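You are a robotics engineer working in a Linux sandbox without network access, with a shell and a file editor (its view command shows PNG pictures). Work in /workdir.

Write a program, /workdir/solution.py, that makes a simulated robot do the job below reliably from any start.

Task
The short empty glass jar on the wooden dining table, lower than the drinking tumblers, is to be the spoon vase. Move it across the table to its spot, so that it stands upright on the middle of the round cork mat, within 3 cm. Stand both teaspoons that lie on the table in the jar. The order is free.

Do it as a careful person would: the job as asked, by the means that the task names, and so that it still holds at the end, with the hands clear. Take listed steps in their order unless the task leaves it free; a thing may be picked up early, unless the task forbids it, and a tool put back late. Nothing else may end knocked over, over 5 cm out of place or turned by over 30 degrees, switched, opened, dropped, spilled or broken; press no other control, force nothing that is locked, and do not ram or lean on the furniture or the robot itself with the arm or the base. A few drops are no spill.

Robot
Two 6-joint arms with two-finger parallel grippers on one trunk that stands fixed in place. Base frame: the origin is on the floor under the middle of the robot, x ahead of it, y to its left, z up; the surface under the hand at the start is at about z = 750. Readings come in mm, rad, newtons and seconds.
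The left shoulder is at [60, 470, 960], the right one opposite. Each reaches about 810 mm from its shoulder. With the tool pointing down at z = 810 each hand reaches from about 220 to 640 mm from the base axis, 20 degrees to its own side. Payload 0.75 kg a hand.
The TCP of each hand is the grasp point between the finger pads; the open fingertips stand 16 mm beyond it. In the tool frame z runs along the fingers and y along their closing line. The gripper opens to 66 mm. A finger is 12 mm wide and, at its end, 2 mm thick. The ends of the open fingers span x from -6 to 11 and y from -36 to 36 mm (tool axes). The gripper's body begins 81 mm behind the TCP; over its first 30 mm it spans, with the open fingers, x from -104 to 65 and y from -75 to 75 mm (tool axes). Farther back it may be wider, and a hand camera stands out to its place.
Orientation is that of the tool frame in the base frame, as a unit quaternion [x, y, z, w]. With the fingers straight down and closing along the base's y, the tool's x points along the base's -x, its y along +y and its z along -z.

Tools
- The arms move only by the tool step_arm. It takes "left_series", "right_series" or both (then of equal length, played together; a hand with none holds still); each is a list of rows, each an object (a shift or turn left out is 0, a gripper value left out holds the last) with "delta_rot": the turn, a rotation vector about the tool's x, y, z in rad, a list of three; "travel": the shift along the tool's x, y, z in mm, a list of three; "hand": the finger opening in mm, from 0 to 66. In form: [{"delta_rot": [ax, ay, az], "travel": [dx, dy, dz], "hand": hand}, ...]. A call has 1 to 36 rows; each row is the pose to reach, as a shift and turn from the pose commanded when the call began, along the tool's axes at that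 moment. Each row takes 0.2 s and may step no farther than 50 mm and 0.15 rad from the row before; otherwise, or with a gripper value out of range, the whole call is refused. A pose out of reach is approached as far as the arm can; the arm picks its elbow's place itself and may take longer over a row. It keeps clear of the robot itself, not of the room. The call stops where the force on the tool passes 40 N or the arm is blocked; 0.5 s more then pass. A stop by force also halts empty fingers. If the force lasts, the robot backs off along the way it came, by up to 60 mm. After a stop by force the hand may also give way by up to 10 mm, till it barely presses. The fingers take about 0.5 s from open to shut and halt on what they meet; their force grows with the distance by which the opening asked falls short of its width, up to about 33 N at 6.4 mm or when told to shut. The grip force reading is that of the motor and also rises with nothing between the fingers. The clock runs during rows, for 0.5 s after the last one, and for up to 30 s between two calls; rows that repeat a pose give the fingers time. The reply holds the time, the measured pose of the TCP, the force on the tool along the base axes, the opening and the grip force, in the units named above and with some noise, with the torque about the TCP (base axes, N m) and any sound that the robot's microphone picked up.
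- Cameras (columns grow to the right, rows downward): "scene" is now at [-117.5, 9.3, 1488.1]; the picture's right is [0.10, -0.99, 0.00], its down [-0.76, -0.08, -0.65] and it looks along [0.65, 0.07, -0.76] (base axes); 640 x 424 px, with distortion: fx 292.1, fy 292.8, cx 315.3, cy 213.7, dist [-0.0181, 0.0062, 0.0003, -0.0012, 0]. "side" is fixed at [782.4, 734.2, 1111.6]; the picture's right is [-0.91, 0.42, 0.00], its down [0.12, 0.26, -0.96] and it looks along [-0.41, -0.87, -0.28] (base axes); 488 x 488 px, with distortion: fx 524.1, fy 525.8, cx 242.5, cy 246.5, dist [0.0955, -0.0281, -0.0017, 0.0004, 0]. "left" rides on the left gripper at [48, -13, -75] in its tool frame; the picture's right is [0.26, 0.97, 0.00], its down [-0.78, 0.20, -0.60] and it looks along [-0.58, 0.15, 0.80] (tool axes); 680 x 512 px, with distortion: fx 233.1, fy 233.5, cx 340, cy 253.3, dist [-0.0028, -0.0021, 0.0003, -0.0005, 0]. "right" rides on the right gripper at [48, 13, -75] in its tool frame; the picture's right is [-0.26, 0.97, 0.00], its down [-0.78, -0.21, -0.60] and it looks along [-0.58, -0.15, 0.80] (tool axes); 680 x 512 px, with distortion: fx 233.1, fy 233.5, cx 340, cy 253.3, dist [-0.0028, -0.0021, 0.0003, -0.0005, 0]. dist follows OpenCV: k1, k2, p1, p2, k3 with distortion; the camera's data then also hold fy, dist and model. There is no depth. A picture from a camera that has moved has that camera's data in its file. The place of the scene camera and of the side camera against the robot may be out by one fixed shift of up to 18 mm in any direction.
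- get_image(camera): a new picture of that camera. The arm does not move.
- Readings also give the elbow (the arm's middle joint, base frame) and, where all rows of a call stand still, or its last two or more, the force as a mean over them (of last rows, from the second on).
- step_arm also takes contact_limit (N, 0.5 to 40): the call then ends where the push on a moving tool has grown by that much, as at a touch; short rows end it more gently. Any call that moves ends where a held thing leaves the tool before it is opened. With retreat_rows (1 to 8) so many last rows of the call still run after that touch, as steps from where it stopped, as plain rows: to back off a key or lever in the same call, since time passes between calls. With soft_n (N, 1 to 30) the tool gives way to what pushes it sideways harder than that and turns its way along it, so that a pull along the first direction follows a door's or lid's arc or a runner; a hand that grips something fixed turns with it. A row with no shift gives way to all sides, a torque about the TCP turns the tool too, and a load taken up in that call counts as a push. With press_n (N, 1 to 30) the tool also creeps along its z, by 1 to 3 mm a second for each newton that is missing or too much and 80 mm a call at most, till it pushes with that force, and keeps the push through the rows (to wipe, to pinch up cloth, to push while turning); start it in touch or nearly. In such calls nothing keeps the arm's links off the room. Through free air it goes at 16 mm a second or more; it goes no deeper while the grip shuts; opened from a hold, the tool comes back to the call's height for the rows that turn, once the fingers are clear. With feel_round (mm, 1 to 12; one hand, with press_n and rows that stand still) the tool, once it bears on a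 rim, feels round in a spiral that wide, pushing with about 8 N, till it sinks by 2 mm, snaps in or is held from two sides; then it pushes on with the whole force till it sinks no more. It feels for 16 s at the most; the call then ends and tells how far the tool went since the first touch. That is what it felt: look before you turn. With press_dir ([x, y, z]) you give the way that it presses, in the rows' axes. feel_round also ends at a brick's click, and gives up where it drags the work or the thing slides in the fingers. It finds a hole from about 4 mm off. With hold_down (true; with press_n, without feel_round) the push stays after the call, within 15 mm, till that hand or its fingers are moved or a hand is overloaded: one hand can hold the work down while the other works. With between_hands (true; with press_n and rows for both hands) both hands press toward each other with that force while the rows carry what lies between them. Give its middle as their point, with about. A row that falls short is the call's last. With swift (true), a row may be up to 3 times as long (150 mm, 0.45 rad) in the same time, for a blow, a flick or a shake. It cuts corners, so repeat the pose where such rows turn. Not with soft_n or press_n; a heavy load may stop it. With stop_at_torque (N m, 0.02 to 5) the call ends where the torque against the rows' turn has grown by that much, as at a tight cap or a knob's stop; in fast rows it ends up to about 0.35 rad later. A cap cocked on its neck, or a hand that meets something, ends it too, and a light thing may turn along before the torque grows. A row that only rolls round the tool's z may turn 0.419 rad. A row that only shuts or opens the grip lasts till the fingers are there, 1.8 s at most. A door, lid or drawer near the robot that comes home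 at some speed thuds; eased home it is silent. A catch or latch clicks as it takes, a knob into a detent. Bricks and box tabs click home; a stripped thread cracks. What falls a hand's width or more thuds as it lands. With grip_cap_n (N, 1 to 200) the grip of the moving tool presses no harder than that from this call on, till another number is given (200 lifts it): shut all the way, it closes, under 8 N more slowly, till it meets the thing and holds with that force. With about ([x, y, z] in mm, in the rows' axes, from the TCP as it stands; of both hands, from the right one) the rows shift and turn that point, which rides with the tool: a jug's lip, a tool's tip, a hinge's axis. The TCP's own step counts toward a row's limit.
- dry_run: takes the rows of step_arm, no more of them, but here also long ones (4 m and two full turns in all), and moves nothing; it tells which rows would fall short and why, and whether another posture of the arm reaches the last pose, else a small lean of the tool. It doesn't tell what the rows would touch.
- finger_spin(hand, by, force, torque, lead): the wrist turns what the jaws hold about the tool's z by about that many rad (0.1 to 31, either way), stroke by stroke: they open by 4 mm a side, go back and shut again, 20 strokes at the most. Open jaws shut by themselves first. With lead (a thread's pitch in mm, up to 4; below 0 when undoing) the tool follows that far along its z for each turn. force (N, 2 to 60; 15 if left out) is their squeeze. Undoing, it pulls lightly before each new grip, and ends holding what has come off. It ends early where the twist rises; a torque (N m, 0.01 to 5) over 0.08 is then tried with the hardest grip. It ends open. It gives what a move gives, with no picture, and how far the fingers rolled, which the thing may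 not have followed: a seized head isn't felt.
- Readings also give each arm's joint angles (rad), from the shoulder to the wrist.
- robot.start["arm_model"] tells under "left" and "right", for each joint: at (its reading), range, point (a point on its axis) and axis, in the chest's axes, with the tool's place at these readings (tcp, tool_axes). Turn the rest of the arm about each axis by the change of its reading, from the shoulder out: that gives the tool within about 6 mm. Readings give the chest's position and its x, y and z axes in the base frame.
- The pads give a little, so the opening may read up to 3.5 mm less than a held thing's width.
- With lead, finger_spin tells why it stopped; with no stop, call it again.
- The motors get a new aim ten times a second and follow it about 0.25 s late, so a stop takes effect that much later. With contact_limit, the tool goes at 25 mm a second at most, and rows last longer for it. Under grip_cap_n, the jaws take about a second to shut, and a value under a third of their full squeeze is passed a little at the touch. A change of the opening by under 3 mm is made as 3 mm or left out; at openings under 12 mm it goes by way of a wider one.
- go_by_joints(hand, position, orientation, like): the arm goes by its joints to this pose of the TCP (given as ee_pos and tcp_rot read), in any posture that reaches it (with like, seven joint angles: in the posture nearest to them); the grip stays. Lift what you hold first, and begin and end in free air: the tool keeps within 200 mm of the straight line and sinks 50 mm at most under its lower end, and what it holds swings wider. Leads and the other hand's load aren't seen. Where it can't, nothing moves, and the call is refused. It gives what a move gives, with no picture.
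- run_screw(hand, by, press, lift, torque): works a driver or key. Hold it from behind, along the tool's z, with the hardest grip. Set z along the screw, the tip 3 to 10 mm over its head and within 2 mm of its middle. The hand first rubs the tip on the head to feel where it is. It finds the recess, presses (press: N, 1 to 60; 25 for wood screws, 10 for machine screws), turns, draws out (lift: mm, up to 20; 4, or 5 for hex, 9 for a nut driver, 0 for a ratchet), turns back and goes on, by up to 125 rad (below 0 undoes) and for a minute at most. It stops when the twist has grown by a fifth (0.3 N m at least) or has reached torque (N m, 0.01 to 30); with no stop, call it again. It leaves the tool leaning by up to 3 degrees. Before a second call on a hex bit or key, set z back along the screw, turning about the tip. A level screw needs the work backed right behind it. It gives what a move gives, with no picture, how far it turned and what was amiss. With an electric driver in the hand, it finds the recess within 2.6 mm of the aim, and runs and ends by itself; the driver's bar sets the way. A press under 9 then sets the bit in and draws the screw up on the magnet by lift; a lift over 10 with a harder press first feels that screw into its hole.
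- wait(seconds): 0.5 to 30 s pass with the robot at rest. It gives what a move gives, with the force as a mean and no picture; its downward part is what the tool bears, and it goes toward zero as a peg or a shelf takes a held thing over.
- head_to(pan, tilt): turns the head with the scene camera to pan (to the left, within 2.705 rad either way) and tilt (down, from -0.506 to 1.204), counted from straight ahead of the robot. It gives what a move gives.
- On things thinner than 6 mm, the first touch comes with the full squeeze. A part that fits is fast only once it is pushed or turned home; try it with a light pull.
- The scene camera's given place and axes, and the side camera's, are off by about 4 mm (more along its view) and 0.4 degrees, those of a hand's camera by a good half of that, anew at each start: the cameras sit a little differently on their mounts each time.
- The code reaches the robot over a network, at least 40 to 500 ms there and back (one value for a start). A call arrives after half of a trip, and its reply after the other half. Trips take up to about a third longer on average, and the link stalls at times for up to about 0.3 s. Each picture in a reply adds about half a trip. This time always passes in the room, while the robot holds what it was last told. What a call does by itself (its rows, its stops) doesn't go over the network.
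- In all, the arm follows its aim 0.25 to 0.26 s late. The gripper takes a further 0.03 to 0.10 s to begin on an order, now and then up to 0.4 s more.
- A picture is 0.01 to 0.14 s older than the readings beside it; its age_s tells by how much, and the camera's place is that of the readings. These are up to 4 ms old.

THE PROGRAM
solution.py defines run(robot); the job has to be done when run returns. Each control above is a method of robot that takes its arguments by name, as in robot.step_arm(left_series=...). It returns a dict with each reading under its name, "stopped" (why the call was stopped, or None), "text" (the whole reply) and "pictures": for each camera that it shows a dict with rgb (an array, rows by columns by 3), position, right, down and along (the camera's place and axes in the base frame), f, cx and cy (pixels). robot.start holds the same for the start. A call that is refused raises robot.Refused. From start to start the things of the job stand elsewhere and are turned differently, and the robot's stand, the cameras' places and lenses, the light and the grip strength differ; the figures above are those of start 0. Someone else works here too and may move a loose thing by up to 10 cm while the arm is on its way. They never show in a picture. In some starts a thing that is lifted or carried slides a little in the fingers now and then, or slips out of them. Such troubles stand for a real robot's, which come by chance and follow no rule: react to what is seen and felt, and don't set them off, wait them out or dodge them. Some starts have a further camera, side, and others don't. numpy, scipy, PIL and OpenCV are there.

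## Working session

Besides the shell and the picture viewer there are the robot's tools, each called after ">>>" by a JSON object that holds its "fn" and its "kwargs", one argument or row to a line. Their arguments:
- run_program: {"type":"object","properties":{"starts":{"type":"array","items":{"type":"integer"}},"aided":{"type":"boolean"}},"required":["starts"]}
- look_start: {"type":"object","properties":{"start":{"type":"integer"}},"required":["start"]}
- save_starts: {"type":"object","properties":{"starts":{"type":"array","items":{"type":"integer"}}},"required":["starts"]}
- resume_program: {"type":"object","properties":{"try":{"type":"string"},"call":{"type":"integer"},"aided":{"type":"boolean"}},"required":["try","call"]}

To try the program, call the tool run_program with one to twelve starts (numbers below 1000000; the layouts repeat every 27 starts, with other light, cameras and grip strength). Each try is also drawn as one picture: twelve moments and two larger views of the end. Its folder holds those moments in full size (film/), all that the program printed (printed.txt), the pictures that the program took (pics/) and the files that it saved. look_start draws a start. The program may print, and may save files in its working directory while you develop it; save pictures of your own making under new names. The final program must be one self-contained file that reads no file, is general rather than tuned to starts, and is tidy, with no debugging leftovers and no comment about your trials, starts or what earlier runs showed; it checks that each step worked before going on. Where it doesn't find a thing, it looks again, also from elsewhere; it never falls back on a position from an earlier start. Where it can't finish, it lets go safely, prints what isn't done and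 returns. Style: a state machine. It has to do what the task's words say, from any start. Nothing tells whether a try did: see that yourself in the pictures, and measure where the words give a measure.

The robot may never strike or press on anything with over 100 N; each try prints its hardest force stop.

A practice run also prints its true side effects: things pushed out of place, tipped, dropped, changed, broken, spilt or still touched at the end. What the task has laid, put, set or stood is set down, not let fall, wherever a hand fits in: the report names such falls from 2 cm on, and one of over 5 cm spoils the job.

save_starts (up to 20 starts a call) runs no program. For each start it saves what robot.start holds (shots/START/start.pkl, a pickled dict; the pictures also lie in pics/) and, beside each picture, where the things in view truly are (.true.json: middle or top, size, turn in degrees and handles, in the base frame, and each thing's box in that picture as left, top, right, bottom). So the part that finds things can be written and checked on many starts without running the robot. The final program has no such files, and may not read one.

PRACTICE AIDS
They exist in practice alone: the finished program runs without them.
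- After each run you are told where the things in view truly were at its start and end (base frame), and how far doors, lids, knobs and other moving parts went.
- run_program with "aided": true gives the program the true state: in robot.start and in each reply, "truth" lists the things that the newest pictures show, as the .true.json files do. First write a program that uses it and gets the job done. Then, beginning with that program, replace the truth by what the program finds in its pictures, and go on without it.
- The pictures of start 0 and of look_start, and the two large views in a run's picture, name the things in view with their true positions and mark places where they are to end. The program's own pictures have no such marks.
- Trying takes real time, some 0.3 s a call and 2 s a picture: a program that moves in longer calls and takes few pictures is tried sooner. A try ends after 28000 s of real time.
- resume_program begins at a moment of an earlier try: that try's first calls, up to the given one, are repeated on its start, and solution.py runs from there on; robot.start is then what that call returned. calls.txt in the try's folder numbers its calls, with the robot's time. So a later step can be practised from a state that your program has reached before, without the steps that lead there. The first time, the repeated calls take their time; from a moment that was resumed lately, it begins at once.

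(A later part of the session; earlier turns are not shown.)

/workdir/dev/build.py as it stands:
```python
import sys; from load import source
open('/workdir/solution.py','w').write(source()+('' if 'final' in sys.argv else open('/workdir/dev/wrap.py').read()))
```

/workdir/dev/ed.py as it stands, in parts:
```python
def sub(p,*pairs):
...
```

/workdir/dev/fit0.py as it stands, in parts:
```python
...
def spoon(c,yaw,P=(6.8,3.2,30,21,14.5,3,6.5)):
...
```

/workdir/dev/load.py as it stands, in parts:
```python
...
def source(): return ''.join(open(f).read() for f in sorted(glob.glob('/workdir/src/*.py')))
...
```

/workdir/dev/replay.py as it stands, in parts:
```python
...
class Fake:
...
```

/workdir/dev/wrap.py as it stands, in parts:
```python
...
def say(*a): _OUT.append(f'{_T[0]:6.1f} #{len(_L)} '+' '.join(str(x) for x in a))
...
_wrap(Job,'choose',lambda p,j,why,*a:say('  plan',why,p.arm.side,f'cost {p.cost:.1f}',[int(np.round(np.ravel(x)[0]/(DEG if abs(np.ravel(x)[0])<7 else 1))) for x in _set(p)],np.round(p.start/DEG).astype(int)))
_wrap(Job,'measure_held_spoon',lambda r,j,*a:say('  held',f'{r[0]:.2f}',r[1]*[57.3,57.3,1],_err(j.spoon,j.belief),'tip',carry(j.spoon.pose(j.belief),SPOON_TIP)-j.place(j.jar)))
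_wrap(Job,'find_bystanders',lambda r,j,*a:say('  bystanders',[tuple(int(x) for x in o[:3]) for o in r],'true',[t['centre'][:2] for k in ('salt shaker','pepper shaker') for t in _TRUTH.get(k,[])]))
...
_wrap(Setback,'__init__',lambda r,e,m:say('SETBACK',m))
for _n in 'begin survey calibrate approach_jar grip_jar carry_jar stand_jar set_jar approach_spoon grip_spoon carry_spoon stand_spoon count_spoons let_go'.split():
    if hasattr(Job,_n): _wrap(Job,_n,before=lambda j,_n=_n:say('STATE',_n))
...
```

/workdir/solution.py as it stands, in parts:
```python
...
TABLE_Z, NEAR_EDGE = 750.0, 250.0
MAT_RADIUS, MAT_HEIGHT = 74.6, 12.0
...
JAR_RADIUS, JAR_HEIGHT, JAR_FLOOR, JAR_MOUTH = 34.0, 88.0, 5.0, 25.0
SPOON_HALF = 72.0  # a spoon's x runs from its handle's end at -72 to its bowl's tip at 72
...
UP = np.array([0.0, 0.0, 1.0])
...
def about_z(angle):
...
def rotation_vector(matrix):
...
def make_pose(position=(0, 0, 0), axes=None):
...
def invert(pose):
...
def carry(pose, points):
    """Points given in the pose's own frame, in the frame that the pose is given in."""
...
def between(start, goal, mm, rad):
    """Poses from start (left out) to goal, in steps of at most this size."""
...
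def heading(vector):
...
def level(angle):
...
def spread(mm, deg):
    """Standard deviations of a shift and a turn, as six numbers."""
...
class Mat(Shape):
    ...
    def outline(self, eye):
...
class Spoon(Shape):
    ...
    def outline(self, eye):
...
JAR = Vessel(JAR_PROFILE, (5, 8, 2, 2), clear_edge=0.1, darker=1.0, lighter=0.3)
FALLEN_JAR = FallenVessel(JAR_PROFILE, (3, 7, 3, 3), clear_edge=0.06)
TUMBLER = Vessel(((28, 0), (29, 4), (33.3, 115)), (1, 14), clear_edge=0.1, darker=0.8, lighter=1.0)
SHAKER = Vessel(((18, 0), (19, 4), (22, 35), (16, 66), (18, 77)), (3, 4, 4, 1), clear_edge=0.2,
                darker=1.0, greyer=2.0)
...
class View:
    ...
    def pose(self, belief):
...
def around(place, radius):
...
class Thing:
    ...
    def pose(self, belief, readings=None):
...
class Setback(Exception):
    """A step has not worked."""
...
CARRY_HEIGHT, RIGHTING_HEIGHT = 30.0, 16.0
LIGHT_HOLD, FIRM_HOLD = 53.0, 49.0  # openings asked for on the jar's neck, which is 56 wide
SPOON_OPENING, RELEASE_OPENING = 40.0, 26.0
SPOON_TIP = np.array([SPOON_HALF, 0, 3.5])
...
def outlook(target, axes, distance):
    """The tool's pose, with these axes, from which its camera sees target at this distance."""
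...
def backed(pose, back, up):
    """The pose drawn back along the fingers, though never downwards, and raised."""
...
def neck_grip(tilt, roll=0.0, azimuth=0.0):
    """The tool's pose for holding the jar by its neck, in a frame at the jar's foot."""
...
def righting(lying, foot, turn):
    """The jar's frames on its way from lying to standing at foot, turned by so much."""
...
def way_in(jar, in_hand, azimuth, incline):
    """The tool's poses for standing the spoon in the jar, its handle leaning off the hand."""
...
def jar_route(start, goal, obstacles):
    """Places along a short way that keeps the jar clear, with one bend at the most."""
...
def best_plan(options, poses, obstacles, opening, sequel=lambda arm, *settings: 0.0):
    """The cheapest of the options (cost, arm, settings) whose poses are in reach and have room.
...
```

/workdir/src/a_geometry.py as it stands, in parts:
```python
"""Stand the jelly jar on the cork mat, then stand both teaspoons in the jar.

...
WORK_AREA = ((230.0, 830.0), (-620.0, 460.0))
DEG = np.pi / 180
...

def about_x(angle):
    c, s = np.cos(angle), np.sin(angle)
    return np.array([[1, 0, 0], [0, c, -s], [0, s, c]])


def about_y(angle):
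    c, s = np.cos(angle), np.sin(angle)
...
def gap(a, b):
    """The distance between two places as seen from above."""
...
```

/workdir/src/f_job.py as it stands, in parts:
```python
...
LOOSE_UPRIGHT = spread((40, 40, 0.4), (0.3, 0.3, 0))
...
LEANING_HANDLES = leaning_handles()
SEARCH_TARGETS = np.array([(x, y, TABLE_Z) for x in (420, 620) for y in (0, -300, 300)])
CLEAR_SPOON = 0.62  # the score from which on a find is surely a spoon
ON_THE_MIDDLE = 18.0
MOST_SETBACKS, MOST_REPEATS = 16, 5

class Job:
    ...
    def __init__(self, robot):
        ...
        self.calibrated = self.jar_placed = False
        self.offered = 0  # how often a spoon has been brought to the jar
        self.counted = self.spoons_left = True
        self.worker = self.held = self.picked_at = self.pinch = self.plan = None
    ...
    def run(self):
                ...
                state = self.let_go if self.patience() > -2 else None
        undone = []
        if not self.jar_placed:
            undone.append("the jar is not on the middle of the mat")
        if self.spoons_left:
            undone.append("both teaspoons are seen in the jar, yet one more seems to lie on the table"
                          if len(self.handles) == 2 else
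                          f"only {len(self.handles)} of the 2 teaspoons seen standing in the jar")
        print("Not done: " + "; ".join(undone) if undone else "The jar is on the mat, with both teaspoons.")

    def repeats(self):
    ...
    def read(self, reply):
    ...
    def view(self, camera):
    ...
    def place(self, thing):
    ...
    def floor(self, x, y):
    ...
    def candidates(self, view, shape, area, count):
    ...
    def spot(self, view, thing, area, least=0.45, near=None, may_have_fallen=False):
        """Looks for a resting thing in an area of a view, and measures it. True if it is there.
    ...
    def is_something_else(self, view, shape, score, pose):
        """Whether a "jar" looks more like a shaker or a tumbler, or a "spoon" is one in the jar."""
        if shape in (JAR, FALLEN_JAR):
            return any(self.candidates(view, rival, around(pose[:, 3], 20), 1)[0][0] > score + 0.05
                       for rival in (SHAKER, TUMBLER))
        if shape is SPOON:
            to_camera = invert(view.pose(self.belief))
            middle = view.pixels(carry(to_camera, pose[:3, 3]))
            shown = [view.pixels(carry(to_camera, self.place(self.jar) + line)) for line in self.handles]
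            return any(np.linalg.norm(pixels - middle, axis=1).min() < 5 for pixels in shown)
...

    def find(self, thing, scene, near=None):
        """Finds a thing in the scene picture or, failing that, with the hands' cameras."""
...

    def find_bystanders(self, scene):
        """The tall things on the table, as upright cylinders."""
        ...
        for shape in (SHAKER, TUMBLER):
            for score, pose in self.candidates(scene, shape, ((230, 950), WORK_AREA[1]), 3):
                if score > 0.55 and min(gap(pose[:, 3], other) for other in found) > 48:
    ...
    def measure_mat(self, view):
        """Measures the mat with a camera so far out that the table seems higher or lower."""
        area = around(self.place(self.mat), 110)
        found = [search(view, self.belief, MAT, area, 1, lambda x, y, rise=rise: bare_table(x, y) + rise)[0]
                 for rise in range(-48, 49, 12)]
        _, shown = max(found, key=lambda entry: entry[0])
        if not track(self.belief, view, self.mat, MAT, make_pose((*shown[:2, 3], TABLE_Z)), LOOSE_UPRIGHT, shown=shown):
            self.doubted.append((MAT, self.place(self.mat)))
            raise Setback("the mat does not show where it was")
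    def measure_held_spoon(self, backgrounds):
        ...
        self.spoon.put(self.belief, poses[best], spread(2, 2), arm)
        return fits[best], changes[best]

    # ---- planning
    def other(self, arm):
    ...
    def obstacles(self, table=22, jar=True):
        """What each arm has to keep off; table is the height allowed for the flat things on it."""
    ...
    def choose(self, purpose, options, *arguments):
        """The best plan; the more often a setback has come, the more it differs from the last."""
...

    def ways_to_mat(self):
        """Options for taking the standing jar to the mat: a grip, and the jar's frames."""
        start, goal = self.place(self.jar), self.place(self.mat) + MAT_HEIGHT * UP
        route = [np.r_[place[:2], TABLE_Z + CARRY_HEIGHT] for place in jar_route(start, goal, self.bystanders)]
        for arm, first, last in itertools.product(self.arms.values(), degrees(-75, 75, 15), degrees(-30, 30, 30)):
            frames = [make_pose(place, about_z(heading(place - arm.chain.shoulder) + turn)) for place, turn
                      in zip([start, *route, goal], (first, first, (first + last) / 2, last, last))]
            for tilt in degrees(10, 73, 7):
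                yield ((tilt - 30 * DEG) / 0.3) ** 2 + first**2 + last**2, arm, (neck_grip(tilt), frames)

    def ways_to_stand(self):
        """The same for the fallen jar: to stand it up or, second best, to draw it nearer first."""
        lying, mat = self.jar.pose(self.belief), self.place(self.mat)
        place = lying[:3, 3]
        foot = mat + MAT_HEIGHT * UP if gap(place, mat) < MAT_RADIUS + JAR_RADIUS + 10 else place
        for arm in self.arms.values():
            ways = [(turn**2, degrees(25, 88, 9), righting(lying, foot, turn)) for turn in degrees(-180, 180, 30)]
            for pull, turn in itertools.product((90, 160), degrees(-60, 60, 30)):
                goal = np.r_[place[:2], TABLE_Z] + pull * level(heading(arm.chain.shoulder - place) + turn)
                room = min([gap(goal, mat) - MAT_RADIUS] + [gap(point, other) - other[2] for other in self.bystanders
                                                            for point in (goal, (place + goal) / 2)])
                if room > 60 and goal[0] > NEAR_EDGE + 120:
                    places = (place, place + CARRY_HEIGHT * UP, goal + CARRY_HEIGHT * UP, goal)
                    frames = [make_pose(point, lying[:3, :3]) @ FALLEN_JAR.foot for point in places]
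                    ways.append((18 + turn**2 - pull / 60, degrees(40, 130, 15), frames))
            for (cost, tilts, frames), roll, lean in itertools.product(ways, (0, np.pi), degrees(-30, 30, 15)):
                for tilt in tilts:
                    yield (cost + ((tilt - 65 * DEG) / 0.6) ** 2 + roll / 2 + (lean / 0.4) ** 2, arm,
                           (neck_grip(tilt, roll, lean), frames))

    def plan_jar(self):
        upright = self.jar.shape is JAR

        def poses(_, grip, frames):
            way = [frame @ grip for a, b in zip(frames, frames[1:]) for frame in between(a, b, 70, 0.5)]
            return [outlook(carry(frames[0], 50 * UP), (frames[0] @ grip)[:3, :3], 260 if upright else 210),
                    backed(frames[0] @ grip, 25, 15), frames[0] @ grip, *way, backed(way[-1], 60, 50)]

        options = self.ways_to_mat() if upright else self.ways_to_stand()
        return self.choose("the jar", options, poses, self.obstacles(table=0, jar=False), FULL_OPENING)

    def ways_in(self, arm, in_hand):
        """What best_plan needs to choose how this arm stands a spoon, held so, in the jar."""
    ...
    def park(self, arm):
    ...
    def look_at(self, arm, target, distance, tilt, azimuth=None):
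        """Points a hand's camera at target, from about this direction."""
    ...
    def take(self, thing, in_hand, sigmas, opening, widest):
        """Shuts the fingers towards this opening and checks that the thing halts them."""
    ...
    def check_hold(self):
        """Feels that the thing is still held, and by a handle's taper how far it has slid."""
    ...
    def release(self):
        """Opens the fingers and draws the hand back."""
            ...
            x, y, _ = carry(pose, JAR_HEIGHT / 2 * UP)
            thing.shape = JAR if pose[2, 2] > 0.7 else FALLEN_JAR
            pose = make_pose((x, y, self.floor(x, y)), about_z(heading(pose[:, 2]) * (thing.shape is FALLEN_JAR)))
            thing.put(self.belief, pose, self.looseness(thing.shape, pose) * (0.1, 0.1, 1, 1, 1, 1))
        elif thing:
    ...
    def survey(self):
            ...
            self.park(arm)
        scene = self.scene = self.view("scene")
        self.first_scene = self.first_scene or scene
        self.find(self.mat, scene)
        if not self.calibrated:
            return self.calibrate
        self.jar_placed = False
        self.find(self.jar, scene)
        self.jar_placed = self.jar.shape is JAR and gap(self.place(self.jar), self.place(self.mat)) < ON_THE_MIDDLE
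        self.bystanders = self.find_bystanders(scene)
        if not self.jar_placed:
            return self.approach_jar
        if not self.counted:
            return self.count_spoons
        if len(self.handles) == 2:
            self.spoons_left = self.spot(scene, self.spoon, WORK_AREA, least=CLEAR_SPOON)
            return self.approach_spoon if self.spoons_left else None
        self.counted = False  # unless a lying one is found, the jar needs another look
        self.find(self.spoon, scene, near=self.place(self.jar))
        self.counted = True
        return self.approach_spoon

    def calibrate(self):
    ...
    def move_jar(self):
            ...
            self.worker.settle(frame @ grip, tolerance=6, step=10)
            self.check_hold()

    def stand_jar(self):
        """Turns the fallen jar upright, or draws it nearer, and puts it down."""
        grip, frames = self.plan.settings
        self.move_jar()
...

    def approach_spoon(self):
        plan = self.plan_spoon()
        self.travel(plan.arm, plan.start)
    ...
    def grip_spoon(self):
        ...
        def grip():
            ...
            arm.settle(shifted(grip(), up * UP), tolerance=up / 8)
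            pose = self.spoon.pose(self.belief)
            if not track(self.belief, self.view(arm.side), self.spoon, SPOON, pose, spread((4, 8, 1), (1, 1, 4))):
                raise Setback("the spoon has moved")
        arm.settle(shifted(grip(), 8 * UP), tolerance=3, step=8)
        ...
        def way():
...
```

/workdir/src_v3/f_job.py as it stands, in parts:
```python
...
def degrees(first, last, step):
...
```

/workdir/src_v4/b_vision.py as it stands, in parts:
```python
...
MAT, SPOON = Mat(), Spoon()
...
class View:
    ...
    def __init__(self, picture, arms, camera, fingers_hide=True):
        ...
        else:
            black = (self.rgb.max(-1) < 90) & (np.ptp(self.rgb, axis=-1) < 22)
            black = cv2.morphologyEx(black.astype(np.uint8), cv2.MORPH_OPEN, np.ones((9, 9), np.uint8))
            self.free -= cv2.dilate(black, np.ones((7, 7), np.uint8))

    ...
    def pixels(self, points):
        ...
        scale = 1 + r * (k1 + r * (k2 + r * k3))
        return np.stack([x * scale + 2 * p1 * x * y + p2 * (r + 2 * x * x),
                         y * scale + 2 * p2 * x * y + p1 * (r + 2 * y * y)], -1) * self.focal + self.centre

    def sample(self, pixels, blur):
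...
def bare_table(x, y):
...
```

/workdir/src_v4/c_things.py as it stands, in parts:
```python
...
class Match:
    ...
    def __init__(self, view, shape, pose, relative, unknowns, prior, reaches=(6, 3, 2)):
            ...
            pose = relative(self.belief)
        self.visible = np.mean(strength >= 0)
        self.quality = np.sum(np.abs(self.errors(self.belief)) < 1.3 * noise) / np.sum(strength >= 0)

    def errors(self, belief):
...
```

```bash
cd /workdir && python3 - <<'E'
import sys; sys.path.insert(0,'dev')
from ed import sub, cut
P='src/f_job.py'
sub(P,
('MOST_SETBACKS, MOST_REPEATS = 16, 5','MOST_SETBACKS, MOST_REPEATS = 20, 7'),
('''        self.offered = 0  # how often a spoon has been brought to the jar
''','''        self.offered = self.stood = 0  # how often a spoon was brought to the jar, and let go in it
'''),
('''        undone = []
        if not self.jar_placed:
            undone.append("the jar is not on the middle of the mat")
        if self.spoons_left:
            undone.append("both teaspoons are seen in the jar, yet one more seems to lie on the table"
                          if len(self.handles) == 2 else
                          f"only {len(self.handles)} of the 2 teaspoons seen standing in the jar")
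        print("Not done: " + "; ".join(undone) if undone else "The jar is on the mat, with both teaspoons.")
''','''        self.report()

    def report(self):
        undone = []
        if not self.jar_placed:
            undone.append("the jar is not on the middle of the mat")
        if self.spoons_left and len(self.handles) < 2:
            undone.append(f"{len(self.handles)} of the 2 teaspoons seen standing in the jar")
        elif self.spoons_left:
            undone.append("two teaspoons stand in the jar, yet one more seems to lie on the table")
        if undone:
            print("Not done: " + "; ".join(undone) + ".")
        elif len(self.handles) < 2:
            print("The jar is on the mat. Both teaspoons were stood in it and none lies on the table, "
                  "but only one handle can be made out.")
        else:
            print("The jar is on the mat, and both teaspoons stand in it.")
'''),
('''        if shape in (JAR, FALLEN_JAR):
            return any(self.candidates(view, rival, around(pose[:, 3], 20), 1)[0][0] > score + 0.05
                       for rival in (SHAKER, TUMBLER))
''','''        if shape in (JAR, FALLEN_JAR):
            # Seen along its axis, the fallen jar has a tumbler's outline.
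            expected = self.jar.shape is FALLEN_JAR and gap(self.place(self.jar), pose[:, 3]) < 25
            trusted = shape is FALLEN_JAR and (expected or not view.arm)
            return any(self.candidates(view, rival, around(pose[:, 3], 20), 1)[0][0] > score + 0.05
                       for rival in ((SHAKER,) if trusted else (SHAKER, TUMBLER)))
'''),
('''        if len(self.handles) == 2:
            self.spoons_left = self.spot(scene, self.spoon, WORK_AREA, least=CLEAR_SPOON)
            return self.approach_spoon if self.spoons_left else None
        self.counted = False  # unless a lying one is found, the jar needs another look
        self.find(self.spoon, scene, near=self.place(self.jar))
        self.counted = True
        return self.approach_spoon
''','''        return self.seek_spoon
'''),
('''        if not self.counted:
            return self.count_spoons
        return self.seek_spoon
''','''        return self.seek_spoon if self.counted else self.count_spoons
'''),
('''    def approach_spoon(self):
''','''    def seek_spoon(self):
        """Looks for a spoon that still lies about. In the jar, one handle can hide the other."""
        if len(self.handles) == 2:
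            self.spoons_left = self.spot(self.scene, self.spoon, WORK_AREA, least=CLEAR_SPOON)
        elif self.handles and self.stood >= 2:
            self.spoons_left = self.look_for(self.spoon, least=CLEAR_SPOON)
        elif not self.look_for(self.spoon, near=self.place(self.jar)):
            self.counted = False
            raise Setback("no spoon is to be seen")
        return self.approach_spoon if self.spoons_left else None

    def approach_spoon(self):
'''),
('''        self.check_hold()
        self.release()
        return self.count_spoons
''','''        self.check_hold()
        self.stood += 1
        self.release()
        return self.count_spoons
'''),
('''        scene = self.scene = self.view("scene")
        self.first_scene = self.first_scene or scene
        self.find(self.mat, scene)
''','''        self.scene = self.view("scene")
        self.first_scene = self.first_scene or self.scene
        self.find(self.mat)
'''),
('''        self.find(self.jar, scene)
        self.jar_placed = self.jar.shape is JAR and gap(self.place(self.jar), self.place(self.mat)) < ON_THE_MIDDLE
        self.bystanders = self.find_bystanders(scene)
''','''        self.find(self.jar)
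        off_middle = gap(self.place(self.jar), self.place(self.mat))
        self.jar_placed = self.jar.shape is JAR and off_middle < ON_THE_MIDDLE
        self.bystanders = self.find_bystanders()
'''),
('def find_bystanders(self, scene):','def find_bystanders(self):'),
('self.candidates(scene, shape, ((230, 950), WORK_AREA[1]), 3)','self.candidates(self.scene, shape, ((230, 950), WORK_AREA[1]), 3)'),
('''        return fits[best], changes[best]
''',''),
)
s=open(P).read()
a=s.index('    def find(self, thing, scene, near=None):'); b=s.index('    def find_bystanders')
s=s[:a]+'''    def look_for(self, thing, least=0.45, near=None):
        """Looks for a thing in the scene picture and, failing that, with the hands' cameras."""
        areas, targets = [WORK_AREA], list(SEARCH_TARGETS)
        if thing.origin is not None:
            targets.sort(key=lambda target: gap(target, self.place(thing)))
            if near is None:
                areas.insert(0, around(self.place(thing), 20))
        if any(self.spot(self.scene, thing, area, least, near, may_have_fallen=True) for area in areas):
            return True
        for target in targets:
            arm = self.arms["left" if target[1] > 0 else "right"]
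            self.look_at(arm, target, 380, 15 * DEG)
            seen = self.spot(self.view(arm.side), thing, around(target, 220), max(least, 0.52),
                             may_have_fallen=True)
            self.park(arm)
            if seen:
                return True
        return False

    def find(self, thing):
        if not self.look_for(thing):
            raise Setback(f"no {thing.name} is to be seen")

'''+s[b:]
open(P,'w').write(s)
sub('src/a_geometry.py',('Stand the jelly jar','Stand the short glass jar'))
sub('dev/wrap.py',("""say('  held',f'{r[0]:.2f}',r[1]*[57.3,57.3,1],_err""","say('  held',_err"),("set_jar approach_spoon","set_jar seek_spoon approach_spoon"))
E
python3 dev/build.py final && awk 'length>100{print FILENAME": "FNR": "length}' src/*.py | wc -l; awk 'length>100{print FILENAME":"FNR": "$0}' src/*.py; python3 -m pyflakes solution.py 2>&1 | head; which black flake8 ruff pycodestyle
```

```text
56
src/b_vision.py:47:         side = np.c_[x, -np.interp(x, (-SPOON_HALF, self.NECK_X), (self.END_WIDTH, self.NECK_WIDTH)),
src/b_vision.py:85:         reach = (np.arange(self.counts[0]) + 0.5) / self.counts[0] * np.abs(grazing[:, 1:2] - lowest)
src/b_vision.py:187:             black = cv2.morphologyEx(black.astype(np.uint8), cv2.MORPH_OPEN, np.ones((9, 9), np.uint8))
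src/b_vision.py:215:                          y * scale + 2 * p2 * x * y + p1 * (r + 2 * y * y)], -1) * self.focal + self.centre
src/b_vision.py:263:         now, before = (np.log(cv2.GaussianBlur(view.rgb, (0, 0), 0.6) + 25) for view in (self, earlier))
src/b_vision.py:277:         """How well the shape, at each pose in the camera's frame, fits what an earlier view lacks."""
src/b_vision.py:281:         inside, outside = (cv2.remap(layers, (pixels + k * normals).astype(np.float32), None, cv2.INTER_LINEAR)
src/b_vision.py:293:         across = half * along[..., ::-1] * (1, -1) / (np.linalg.norm(along, axis=-1, keepdims=True) + 1e-6)
src/b_vision.py:379:     tips = [(x, y, JAR_FLOOR) for x in range(-28, 1, 4) for y in range(-20, 21, 4) if np.hypot(x, y) < 29]
src/b_vision.py:396:             support *= np.linalg.norm(pixels[:, :, None] - pixels[best], axis=-1).min(-1) > 1.3 * half
src/c_things.py:49:         self.quality = np.sum(np.abs(self.errors(self.belief)) < 1.3 * noise) / np.sum(strength >= 0)
src/d_arm.py:17:                       + [(-76, y, -120, 32) for y in (-10, 10)] + [(48, y, -84, 22) for y in (-10, 10)]
src/d_arm.py:19: SPOON_BALLS = np.array([(x, 0, 3, 8) for x in range(-64, 30, 22)] + [(45, 0, 3, 15), (62, 0, 3, 11)],
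src/d_arm.py:61:         return [(q - self.belief[self.side + " joints"] + np.pi) % (2 * np.pi) - np.pi for q in found]
src/d_arm.py:71:             if margin > 0.07 and wrist > 0.2 and np.abs(np.diff(course, axis=0)).max(initial=0) < 1.5:
src/d_arm.py:87:         away = np.where(np.minimum(beside, above) > 0, np.hypot(beside, above), np.maximum(beside, above))
src/d_arm.py:144:             rows = [{"travel": row[:3, 3].tolist(), "delta_rot": rotation_vector(row[:3, :3]).tolist()}
src/d_arm.py:182:         self.move(next((goal for goal in goals if any(q[2] > 30 * DEG for q in self.postures(goal))), pose))
src/d_arm.py:194:         """Lowers the hand towards goal, and at most beyond mm farther, until it is lightly borne."""
src/f_job.py:58:             print("The jar is on the mat. Both teaspoons were stood in it and none lies on the table, "
src/f_job.py:94:         return search(view, self.belief, shape, area, count, bare_table if shape is MAT else self.floor)
src/f_job.py:145:             shown = [view.pixels(carry(to_camera, self.place(self.jar) + line)) for line in self.handles]
src/f_job.py:152:         if not self.spot(view, thing, around(before[:, 3], radius), near=before[:, 3], may_have_fallen=wide):
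src/f_job.py:168:         if any(self.spot(self.scene, thing, area, least, near, may_have_fallen=True) for area in areas):
src/f_job.py:205:         found = [search(view, self.belief, MAT, area, 1, lambda x, y, rise=rise: bare_table(x, y) + rise)[0]
src/f_job.py:208:         if not track(self.belief, view, self.mat, MAT, make_pose((*shown[:2, 3], TABLE_Z)), LOOSE_UPRIGHT, shown=shown):
src/f_job.py:215:         changes = np.array(list(itertools.product(degrees(-39, 39, 1.5), degrees(-9, 9, 1.5), range(-9, 10, 3))))
src/f_job.py:221:             fits += view.newcomer(earlier, HELD_SPOON, invert(view.pose(self.belief)) @ arm.tool() @ poses)
src/f_job.py:239:             fixed += [(*foot[:2], JAR_RADIUS if self.jar.shape is JAR else 56, foot[2] + JAR_HEIGHT)] * jar
src/f_job.py:241:         hands = {arm: carry(arm.tool(), [(-10, 0, -80), (0, 0, -200)]) for arm in self.arms.values()}
src/f_job.py:249:         plan = best_plan([(cost + whim * dice.random(), *rest) for cost, *rest in options], *arguments)
src/f_job.py:257:         route = [np.r_[place[:2], TABLE_Z + CARRY_HEIGHT] for place in jar_route(start, goal, self.bystanders)]
src/f_job.py:258:         for arm, first, last in itertools.product(self.arms.values(), degrees(-75, 75, 15), degrees(-30, 30, 30)):
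src/f_job.py:259:             frames = [make_pose(place, about_z(heading(place - arm.chain.shoulder) + turn)) for place, turn
src/f_job.py:262:                 yield ((tilt - 30 * DEG) / 0.3) ** 2 + first**2 + last**2, arm, (neck_grip(tilt), frames)
src/f_job.py:270:             ways = [(turn**2, degrees(25, 88, 9), righting(lying, foot, turn)) for turn in degrees(-180, 180, 30)]
src/f_job.py:272:                 goal = np.r_[place[:2], TABLE_Z] + pull * level(heading(arm.chain.shoulder - place) + turn)
src/f_job.py:273:                 room = min([gap(goal, mat) - MAT_RADIUS] + [gap(point, other) - other[2] for other in self.bystanders
src/f_job.py:274:                                                             for point in (goal, (place + goal) / 2)])
src/f_job.py:279:             for (cost, tilts, frames), roll, lean in itertools.product(ways, (0, np.pi), degrees(-30, 30, 15)):
src/f_job.py:281:                     yield (cost + ((tilt - 65 * DEG) / 0.6) ** 2 + roll / 2 + (lean / 0.4) ** 2, arm,
src/f_job.py:288:             way = [frame @ grip for a, b in zip(frames, frames[1:]) for frame in between(a, b, 70, 0.5)]
src/f_job.py:289:             return [outlook(carry(frames[0], 50 * UP), (frames[0] @ grip)[:3, :3], 260 if upright else 210),
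src/f_job.py:290:                     backed(frames[0] @ grip, 25, 15), frames[0] @ grip, *way, backed(way[-1], 60, 50)]
src/f_job.py:293:         return self.choose("the jar", options, poses, self.obstacles(table=0, jar=False), FULL_OPENING)
src/f_job.py:320:         options = [(((hold + 52) / 9) ** 2 + ((lean - 8 * DEG) / 0.25) ** 2 + roll + (skew / 0.08) ** 2,
src/f_job.py:322:                    for arm in self.arms.values() for hold in (-52, -34) for lean in degrees(-40, 36, 4)
src/f_job.py:399:             pose = make_pose((x, y, self.floor(x, y)), about_z(heading(pose[:, 2]) * (thing.shape is FALLEN_JAR)))
src/f_job.py:404:         arm.grip(FULL_OPENING if thing is self.jar or arm.opening > 45 else max(arm.opening, RELEASE_OPENING))
src/f_job.py:480:         self.take(self.jar, in_hand, spread((3, 1, 3), (2, 3, 0)), LIGHT_HOLD if shape is JAR else FIRM_HOLD, 60)
src/f_job.py:551:             if not track(self.belief, self.view(arm.side), self.spoon, SPOON, pose, spread((4, 8, 1), (1, 1, 4))):
src/f_job.py:567:         self.plan = self.choose("the jar's mouth", *self.ways_in(arm, self.spoon.own_pose(self.belief)))
src/f_job.py:577:             return way_in(self.place(self.jar), self.spoon.own_pose(self.belief), *self.plan.settings)
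src/f_job.py:587:             tips = [carry(pose @ self.spoon.own_pose(self.belief), SPOON_TIP) for pose in (arm.tool(), way()[1])]
src/f_job.py:610:             bars.append(view.bars(carry(invert(view.pose(self.belief)), self.place(self.jar) + LEANING_HANDLES)))
src/f_job.py:611:         self.handles = LEANING_HANDLES[list(itertools.islice(clearest_bars(bars, 0.45), min(self.offered, 2)))]
python3.13: No module named pyflakeswhich: no black in (/usr/local/sbin:/usr/local/bin:/usr/sbin:/usr/bin:/sbin:/bin)
which: no flake8 in (/usr/local/sbin:/usr/local/bin:/usr/sbin:/usr/bin:/sbin:/bin)
which: no ruff in (/usr/local/sbin:/usr/local/bin:/usr/sbin:/usr/bin:/sbin:/bin)
which: no pycodestyle in (/usr/local/sbin:/usr/local/bin:/usr/sbin:/usr/bin:/sbin:/bin)
```

```bash
cd /workdir && python3 - <<'E'
import sys; sys.path.insert(0,'dev')
from ed import sub, cut
sub('src/b_vision.py',
('''        side = np.c_[x, -np.interp(x, (-SPOON_HALF, self.NECK_X), (self.END_WIDTH, self.NECK_WIDTH)),
                     np.full(10, self.HANDLE_Z)]
''','''        width = np.interp(x, (-SPOON_HALF, self.NECK_X), (self.END_WIDTH, self.NECK_WIDTH))
        side = np.c_[x, -width, np.full(10, self.HANDLE_Z)]
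'''),
('''        reach = (np.arange(self.counts[0]) + 0.5) / self.counts[0] * np.abs(grazing[:, 1:2] - lowest)
''','''        shares = (np.arange(self.counts[0]) + 0.5) / self.counts[0]
        reach = shares * np.abs(grazing[:, 1:2] - lowest)
'''),
('''            black = (self.rgb.max(-1) < 90) & (np.ptp(self.rgb, axis=-1) < 22)
            black = cv2.morphologyEx(black.astype(np.uint8), cv2.MORPH_OPEN, np.ones((9, 9), np.uint8))
''','''            black = ((self.rgb.max(-1) < 90) & (np.ptp(self.rgb, axis=-1) < 22)).astype(np.uint8)
            black = cv2.morphologyEx(black, cv2.MORPH_OPEN, np.ones((9, 9), np.uint8))
'''),
('''        return np.stack([x * scale + 2 * p1 * x * y + p2 * (r + 2 * x * x),
                         y * scale + 2 * p2 * x * y + p1 * (r + 2 * y * y)], -1) * self.focal + self.centre
''','''        distorted = np.stack([x * scale + 2 * p1 * x * y + p2 * (r + 2 * x * x),
                              y * scale + 2 * p2 * x * y + p1 * (r + 2 * y * y)], -1)
        return distorted * self.focal + self.centre
'''),
('''        now, before = (np.log(cv2.GaussianBlur(view.rgb, (0, 0), 0.6) + 25) for view in (self, earlier))
''','''        now, before = (np.log(cv2.GaussianBlur(view.rgb, (0, 0), 0.6) + 25)
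                       for view in (self, earlier))
'''),
('''"""How well the shape, at each pose in the camera's frame, fits what an earlier view lacks."""''','''"""How well the shape, at poses in the camera's frame, fits what an earlier view lacks."""'''),
('''        inside, outside = (cv2.remap(layers, (pixels + k * normals).astype(np.float32), None, cv2.INTER_LINEAR)
                           for k in (-0.7, margin))
''','''        inside, outside = (cv2.remap(layers, (pixels + k * normals).astype(np.float32), None,
                                     cv2.INTER_LINEAR) for k in (-0.7, margin))
'''),
('''        across = half * along[..., ::-1] * (1, -1) / (np.linalg.norm(along, axis=-1, keepdims=True) + 1e-6)
''','''        length = np.linalg.norm(along, axis=-1, keepdims=True) + 1e-6
        across = half * along[..., ::-1] * (1, -1) / length
'''),
('''    tips = [(x, y, JAR_FLOOR) for x in range(-28, 1, 4) for y in range(-20, 21, 4) if np.hypot(x, y) < 29]
''','''    tips = [(x, y, JAR_FLOOR) for x in range(-28, 1, 4) for y in range(-20, 21, 4)
            if np.hypot(x, y) < 29]
'''),
('''            support *= np.linalg.norm(pixels[:, :, None] - pixels[best], axis=-1).min(-1) > 1.3 * half
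''','''            apart = np.linalg.norm(pixels[:, :, None] - pixels[best], axis=-1).min(-1)
            support *= apart > 1.3 * half
'''))
sub('src/c_things.py',
('''        self.visible = np.mean(strength >= 0)
        self.quality = np.sum(np.abs(self.errors(self.belief)) < 1.3 * noise) / np.sum(strength >= 0)
''','''        fitting = np.abs(self.errors(self.belief)) < 1.3 * noise
        self.visible = np.mean(strength >= 0)
        self.quality = np.sum(fitting) / np.sum(strength >= 0)
'''))
sub('src/d_arm.py',
('''                      + [(-76, y, -120, 32) for y in (-10, 10)] + [(48, y, -84, 22) for y in (-10, 10)]
''','''                      + [(-76, y, -120, 32) for y in (-10, 10)]
                      + [(48, y, -84, 22) for y in (-10, 10)]
'''),
('''SPOON_BALLS = np.array([(x, 0, 3, 8) for x in range(-64, 30, 22)] + [(45, 0, 3, 15), (62, 0, 3, 11)],
                       float)
''','''SPOON_BALLS = np.array([(x, 0, 3, 8) for x in range(-64, 30, 22)]
                       + [(45, 0, 3, 15), (62, 0, 3, 11)], float)
'''),
('''        return [(q - self.belief[self.side + " joints"] + np.pi) % (2 * np.pi) - np.pi for q in found]
''','''        errors = self.belief[self.side + " joints"]
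        return [(q - errors + np.pi) % (2 * np.pi) - np.pi for q in found]
'''),
('''            if margin > 0.07 and wrist > 0.2 and np.abs(np.diff(course, axis=0)).max(initial=0) < 1.5:
''','''            jump = np.abs(np.diff(course, axis=0)).max(initial=0)
            if margin > 0.07 and wrist > 0.2 and jump < 1.5:
'''),
('''        away = np.where(np.minimum(beside, above) > 0, np.hypot(beside, above), np.maximum(beside, above))
''','''        off_the_rim = np.minimum(beside, above) > 0
        away = np.where(off_the_rim, np.hypot(beside, above), np.maximum(beside, above))
'''),
('''            rows = [{"travel": row[:3, 3].tolist(), "delta_rot": rotation_vector(row[:3, :3]).tolist()}
''','''            rows = [{"travel": row[:3, 3].tolist(),
                     "delta_rot": rotation_vector(row[:3, :3]).tolist()}
'''),
('''        self.move(next((goal for goal in goals if any(q[2] > 30 * DEG for q in self.postures(goal))), pose))
''','''        in_reach = (goal for goal in goals if any(q[2] > 30 * DEG for q in self.postures(goal)))
        self.move(next(in_reach, pose))
'''),
('''"""Lowers the hand towards goal, and at most beyond mm farther, until it is lightly borne."""''','''"""Lowers the hand to goal, and at most beyond mm farther, until it is lightly borne."""'''))
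sub('src/f_job.py',
('''            print("The jar is on the mat. Both teaspoons were stood in it and none lies on the table, "
                  "but only one handle can be made out.")
''','''            print("The jar is on the mat. Both teaspoons were stood in it and none lies on the "
                  "table, but only one handle can be made out.")
'''),
('''        return search(view, self.belief, shape, area, count, bare_table if shape is MAT else self.floor)
''','''        floor = bare_table if shape is MAT else self.floor
        return search(view, self.belief, shape, area, count, floor)
'''),
('''            shown = [view.pixels(carry(to_camera, self.place(self.jar) + line)) for line in self.handles]
''','''            shown = [view.pixels(carry(to_camera, self.place(self.jar) + line))
                     for line in self.handles]
'''),
('''        if not self.spot(view, thing, around(before[:, 3], radius), near=before[:, 3], may_have_fallen=wide):
            if wide:
                self.doubted.append((thing.shape, before[:3, 3]))
''','''        near = before[:3, 3]
        if not self.spot(view, thing, around(near, radius), near=near, may_have_fallen=wide):
            if wide:
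                self.doubted.append((thing.shape, near))
'''),
('''        if any(self.spot(self.scene, thing, area, least, near, may_have_fallen=True) for area in areas):
            return True
''','''        for area in areas:
            if self.spot(self.scene, thing, area, least, near, may_have_fallen=True):
                return True
'''),
('''        area = around(self.place(self.mat), 110)
        found = [search(view, self.belief, MAT, area, 1, lambda x, y, rise=rise: bare_table(x, y) + rise)[0]
                 for rise in range(-48, 49, 12)]
        _, shown = max(found, key=lambda entry: entry[0])
        if not track(self.belief, view, self.mat, MAT, make_pose((*shown[:2, 3], TABLE_Z)), LOOSE_UPRIGHT, shown=shown):
''','''        def best_at(rise):
            area = around(self.place(self.mat), 110)
            return search(view, self.belief, MAT, area, 1, lambda x, y: bare_table(x, y) + rise)[0]

        _, shown = max(map(best_at, range(-48, 49, 12)), key=lambda entry: entry[0])
        near = make_pose((*shown[:2, 3], TABLE_Z))
        if not track(self.belief, view, self.mat, MAT, near, LOOSE_UPRIGHT, shown=shown):
'''),
('''        changes = np.array(list(itertools.product(degrees(-39, 39, 1.5), degrees(-9, 9, 1.5), range(-9, 10, 3))))
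''','''        changes = np.array(list(itertools.product(degrees(-39, 39, 1.5), degrees(-9, 9, 1.5),
                                                  range(-9, 10, 3))))
'''),
('''            fits += view.newcomer(earlier, HELD_SPOON, invert(view.pose(self.belief)) @ arm.tool() @ poses)
''','''            tool = invert(view.pose(self.belief)) @ arm.tool()
            fits += view.newcomer(earlier, HELD_SPOON, tool @ poses)
'''),
('''            fixed += [(*foot[:2], JAR_RADIUS if self.jar.shape is JAR else 56, foot[2] + JAR_HEIGHT)] * jar
''','''            if jar:
                radius = JAR_RADIUS if self.jar.shape is JAR else 56
                fixed.append((*foot[:2], radius, foot[2] + JAR_HEIGHT))
'''),
('''        hands = {arm: carry(arm.tool(), [(-10, 0, -80), (0, 0, -200)]) for arm in self.arms.values()}
''','''        hands = {arm: carry(arm.tool(), [(-10, 0, -80), (0, 0, -200)])
                 for arm in self.arms.values()}
'''),
('''        plan = best_plan([(cost + whim * dice.random(), *rest) for cost, *rest in options], *arguments)
''','''        options = [(cost + whim * dice.random(), *rest) for cost, *rest in options]
        plan = best_plan(options, *arguments)
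'''),
('''            return [outlook(carry(frames[0], 50 * UP), (frames[0] @ grip)[:3, :3], 260 if upright else 210),
                    backed(frames[0] @ grip, 25, 15), frames[0] @ grip, *way, backed(way[-1], 60, 50)]
''','''            first = frames[0] @ grip
            return [outlook(carry(frames[0], 50 * UP), first[:3, :3], 260 if upright else 210),
                    backed(first, 25, 15), first, *way, backed(way[-1], 60, 50)]
'''),
('''            way = [frame @ grip for a, b in zip(frames, frames[1:]) for frame in between(a, b, 70, 0.5)]
''','''            way = [frame @ grip for a, b in zip(frames, frames[1:])
                   for frame in between(a, b, 70, 0.5)]
'''),
('''        return self.choose("the jar", options, poses, self.obstacles(table=0, jar=False), FULL_OPENING)
''','''        obstacles = self.obstacles(table=0, jar=False)
        return self.choose("the jar", options, poses, obstacles, FULL_OPENING)
'''),
('''        options = [(((hold + 52) / 9) ** 2 + ((lean - 8 * DEG) / 0.25) ** 2 + roll + (skew / 0.08) ** 2,
                    arm, (hold, lean, roll, skew))
                   for arm in self.arms.values() for hold in (-52, -34) for lean in degrees(-40, 36, 4)
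                   for roll in (0, np.pi) for skew in degrees(-30, 30, 6)]
''','''        def cost(hold, lean, roll, skew):
            return (((hold + 52) / 9) ** 2 + ((lean - 8 * DEG) / 0.25) ** 2 + roll
                    + (skew / 0.08) ** 2)

        options = [(cost(*settings), arm, settings) for arm in self.arms.values() for settings in
                   itertools.product((-52, -34), degrees(-40, 36, 4), (0, np.pi), degrees(-30, 30, 6))]
'''.replace('''        options = [(cost(*settings), arm, settings) for arm in self.arms.values() for settings in
                   itertools.product((-52, -34), degrees(-40, 36, 4), (0, np.pi), degrees(-30, 30, 6))]
''','''        choices = (-52, -34), degrees(-40, 36, 4), (0, np.pi), degrees(-30, 30, 6)
        options = [(cost(*settings), arm, settings)
                   for arm in self.arms.values() for settings in itertools.product(*choices)]
''')),
('''            thing.shape = JAR if pose[2, 2] > 0.7 else FALLEN_JAR
            pose = make_pose((x, y, self.floor(x, y)), about_z(heading(pose[:, 2]) * (thing.shape is FALLEN_JAR)))
''','''            thing.shape, yaw = (JAR, 0.0) if pose[2, 2] > 0.7 else (FALLEN_JAR, heading(pose[:, 2]))
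            pose = make_pose((x, y, self.floor(x, y)), about_z(yaw))
'''),
('''        arm.grip(FULL_OPENING if thing is self.jar or arm.opening > 45 else max(arm.opening, RELEASE_OPENING))
''','''        wide = thing is self.jar or arm.opening > 45
        arm.grip(FULL_OPENING if wide else max(arm.opening, RELEASE_OPENING))
'''),
('''        self.take(self.jar, in_hand, spread((3, 1, 3), (2, 3, 0)), LIGHT_HOLD if shape is JAR else FIRM_HOLD, 60)
''','''        opening = LIGHT_HOLD if shape is JAR else FIRM_HOLD
        self.take(self.jar, in_hand, spread((3, 1, 3), (2, 3, 0)), opening, 60)
'''),
('''            pose = self.spoon.pose(self.belief)
            if not track(self.belief, self.view(arm.side), self.spoon, SPOON, pose, spread((4, 8, 1), (1, 1, 4))):
''','''            pose, view = self.spoon.pose(self.belief), self.view(arm.side)
            if not track(self.belief, view, self.spoon, SPOON, pose, spread((4, 8, 1), (1, 1, 4))):
'''),
('''        self.plan = self.choose("the jar's mouth", *self.ways_in(arm, self.spoon.own_pose(self.belief)))
''','''        in_hand = self.spoon.own_pose(self.belief)
        self.plan = self.choose("the jar's mouth", *self.ways_in(arm, in_hand))
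'''),
('''            return way_in(self.place(self.jar), self.spoon.own_pose(self.belief), *self.plan.settings)
''','''            in_hand = self.spoon.own_pose(self.belief)
            return way_in(self.place(self.jar), in_hand, *self.plan.settings)
'''),
('''            tips = [carry(pose @ self.spoon.own_pose(self.belief), SPOON_TIP) for pose in (arm.tool(), way()[1])]
            if gap(*tips) < 4.5:
''','''            tip = carry(self.spoon.own_pose(self.belief), SPOON_TIP)
            if gap(carry(arm.tool(), tip), carry(way()[1], tip)) < 4.5:
'''),
('''            bars.append(view.bars(carry(invert(view.pose(self.belief)), self.place(self.jar) + LEANING_HANDLES)))
        self.handles = LEANING_HANDLES[list(itertools.islice(clearest_bars(bars, 0.45), min(self.offered, 2)))]
''','''            lines = self.place(self.jar) + LEANING_HANDLES
            bars.append(view.bars(carry(invert(view.pose(self.belief)), lines)))
        shown = itertools.islice(clearest_bars(bars, 0.45), min(self.offered, 2))
        self.handles = LEANING_HANDLES[list(shown)]
'''),
)
P='src/f_job.py'; s=open(P).read()
a=s.index('    def ways_to_mat(self):'); b=s.index('    def plan_jar(self):')
s=s[:a]+'''    def ways_to_mat(self):
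        """Options for taking the standing jar to the mat: a grip, and the jar's frames."""
        start, goal = self.place(self.jar), self.place(self.mat) + MAT_HEIGHT * UP
        route = [np.r_[place[:2], TABLE_Z + CARRY_HEIGHT]
                 for place in jar_route(start, goal, self.bystanders)]
        for arm, first, last in itertools.product(self.arms.values(), degrees(-75, 75, 15),
                                                  degrees(-30, 30, 30)):
            turns = first, first, (first + last) / 2, last, last
            frames = [make_pose(place, about_z(heading(place - arm.chain.shoulder) + turn))
                      for place, turn in zip([start, *route, goal], turns)]
            for tilt in degrees(10, 73, 7):
                cost = ((tilt - 30 * DEG) / 0.3) ** 2 + first**2 + last**2
                yield cost, arm, (neck_grip(tilt), frames)

    def ways_nearer(self, arm):
        """Ways to put the fallen jar down nearer to an arm, as (cost, the grip's tilts, frames)."""
        lying, mat = self.jar.pose(self.belief), self.place(self.mat)
        place = lying[:3, 3]
        inward = heading(arm.chain.shoulder - place)
        for pull, turn in itertools.product((90, 160), degrees(-60, 60, 30)):
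            goal = np.r_[place[:2], TABLE_Z] + pull * level(inward + turn)
            rooms = [gap(point, other) - other[2]
                     for other in self.bystanders for point in (goal, (place + goal) / 2)]
            if min(gap(goal, mat) - MAT_RADIUS, goal[0] - NEAR_EDGE - 60, *rooms) > 60:
                places = place, place + CARRY_HEIGHT * UP, goal + CARRY_HEIGHT * UP, goal
                frames = [make_pose(point, lying[:3, :3]) @ FALLEN_JAR.foot for point in places]
                yield 18 + turn**2 - pull / 60, degrees(40, 130, 15), frames

    def ways_to_stand(self):
        """Options for the fallen jar: to stand it up or, second best, to draw it nearer first."""
        lying, mat = self.jar.pose(self.belief), self.place(self.mat)
        by_the_mat = gap(lying[:, 3], mat) < MAT_RADIUS + JAR_RADIUS + 10
        foot = mat + MAT_HEIGHT * UP if by_the_mat else lying[:3, 3]
        ways_up = [(turn**2, degrees(25, 88, 9), righting(lying, foot, turn))
                   for turn in degrees(-180, 180, 30)]
        for arm in self.arms.values():
            for cost, tilts, frames in [*ways_up, *self.ways_nearer(arm)]:
                for roll, lean, tilt in itertools.product((0, np.pi), degrees(-30, 30, 15), tilts):
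                    awkward = ((tilt - 65 * DEG) / 0.6) ** 2 + roll / 2 + (lean / 0.4) ** 2
                    yield cost + awkward, arm, (neck_grip(tilt, roll, lean), frames)

'''+s[b:]
open(P,'w').write(s)
E
python3 dev/build.py final; awk 'length>100{print FILENAME":"FNR": "$0}' src/*.py
cat > dev/same.py <<'E'
from replay import *
import json
run=sys.argv[1]
M=types.ModuleType('M'); exec(compile(source(),'sol','exec'),M.__dict__)
start,L=pickle.load(open(glob.glob(f'/workdir/runs/*{run}*/log.pkl')[0],'rb'))
def flat(x):
    if isinstance(x,dict): return [v for k in sorted(x) for v in flat(x[k])]
    if isinstance(x,(list,tuple)): return [v for a in x for v in flat(a)]
    return [] if isinstance(x,str) else [float(x)]
class F(Fake):
    worst=0
    def __getattr__(s,n):
        g=Fake.__getattr__(s,n)
        def f(**k):
            if s.i<len(s.L):
                a,b=flat(k),flat(s.L[s.i][1])
                d=9e9 if len(a)!=len(b) else max([abs(x-y) for x,y in zip(a,b)],default=0)
                if d>0.5: print('differs at',s.i,n,d); raise Stop
                F.worst=max(F.worst,d)
            return g(**k)
        return f
r=F(start,L,10**6)
try: M.run(r)
except Stop: print('stopped')
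print(run,r.i,'of',len(L),'worst',F.worst)
E
echo 020_start61 020_start64 020_start76 020_start69 | tr ' ' '\n' | timeout 560 xargs -P2 -n1 python3 dev/same.py | grep -v Setback
python3 - <<'E'
import ast,re
s=open('/workdir/solution.py').read(); t=ast.parse(s)
names=set()
for n in ast.walk(t):
    if isinstance(n,(ast.FunctionDef,ast.ClassDef)): names.add(n.name)
    if isinstance(n,ast.Name) and isinstance(n.ctx,ast.Store): names.add(n.id)
    if isinstance(n,ast.Attribute) and isinstance(n.ctx,ast.Store): names.add(n.attr)
    if isinstance(n,ast.arg): names.add(n.arg)
print('used once:',[n for n in sorted(names) if len(re.findall(r'\b'+n+r'\b',s))<2])
E
```

```text
differs at 82 step_arm 9000000000.0
stopped
020_start76 82 of 111 worst 0
used once: ['__getitem__', 'about_x']Traceback (most recent call last):
  File "/workdir/dev/same.py", line 23, in <module>
    try: M.run(r)
         ~~~~~^^^
  File "sol", line 1693, in run
  File "sol", line 1068, in run
  File "sol", line 1580, in seek_spoon
ValueError: The truth value of an array with more than one element is ambiguous. Use a.any() or a.all()
Traceback (most recent call last):
  File "/workdir/dev/same.py", line 23, in <module>
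    try: M.run(r)
         ~~~~~^^^
  File "sol", line 1693, in run
  File "sol", line 1068, in run
  File "sol", line 1580, in seek_spoon
ValueError: The truth value of an array with more than one element is ambiguous. Use a.any() or a.all()
Traceback (most recent call last):
  File "/workdir/dev/same.py", line 23, in <module>
    try: M.run(r)
         ~~~~~^^^
  File "sol", line 1693, in run
  File "sol", line 1068, in run
  File "sol", line 1580, in seek_spoon
ValueError: The truth value of an array with more than one element is ambiguous. Use a.any() or a.all()
```

```bash
cd /workdir && python3 - <<'E'
import sys; sys.path.insert(0,'dev')
from ed import sub, cut
sub('src/f_job.py',('self.handles = LEANING_HANDLES[list(shown)]','self.handles = [LEANING_HANDLES[index] for index in shown]'))
sub('src/a_geometry.py',('''def about_x(angle):
    c, s = np.cos(angle), np.sin(angle)
    return np.array([[1, 0, 0], [0, c, -s], [0, s, c]])


''',''))
E
grep -n about_x dev/lay.py dev/wrap.py; echo 020_start61 020_start64 020_start79 020_start69 | tr ' ' '\n' | timeout 560 xargs -P2 -n1 python3 dev/same.py | grep -v Setback; python3 dev/build.py
```

```text
The jar is on the mat, and both teaspoons stand in it.
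020_start61 127 of 127 worst 0
The jar is on the mat. Both teaspoons were stood in it and none lies on the table, but only one handle can be made out.
020_start64 214 of 322 worst 0
The jar is on the mat. Both teaspoons were stood in it and none lies on the table, but only one handle can be made out.
020_start79 143 of 152 worst 0
The jar is on the mat, and both teaspoons stand in it.
020_start69 142 of 142 worst 0
```

>>> {"fn": "resume_program", "kwargs": {
  "try": "020_start76",
  "call": 0,
  "aided": true
}}

```text
refused: call: 1 to 111 in that try
```

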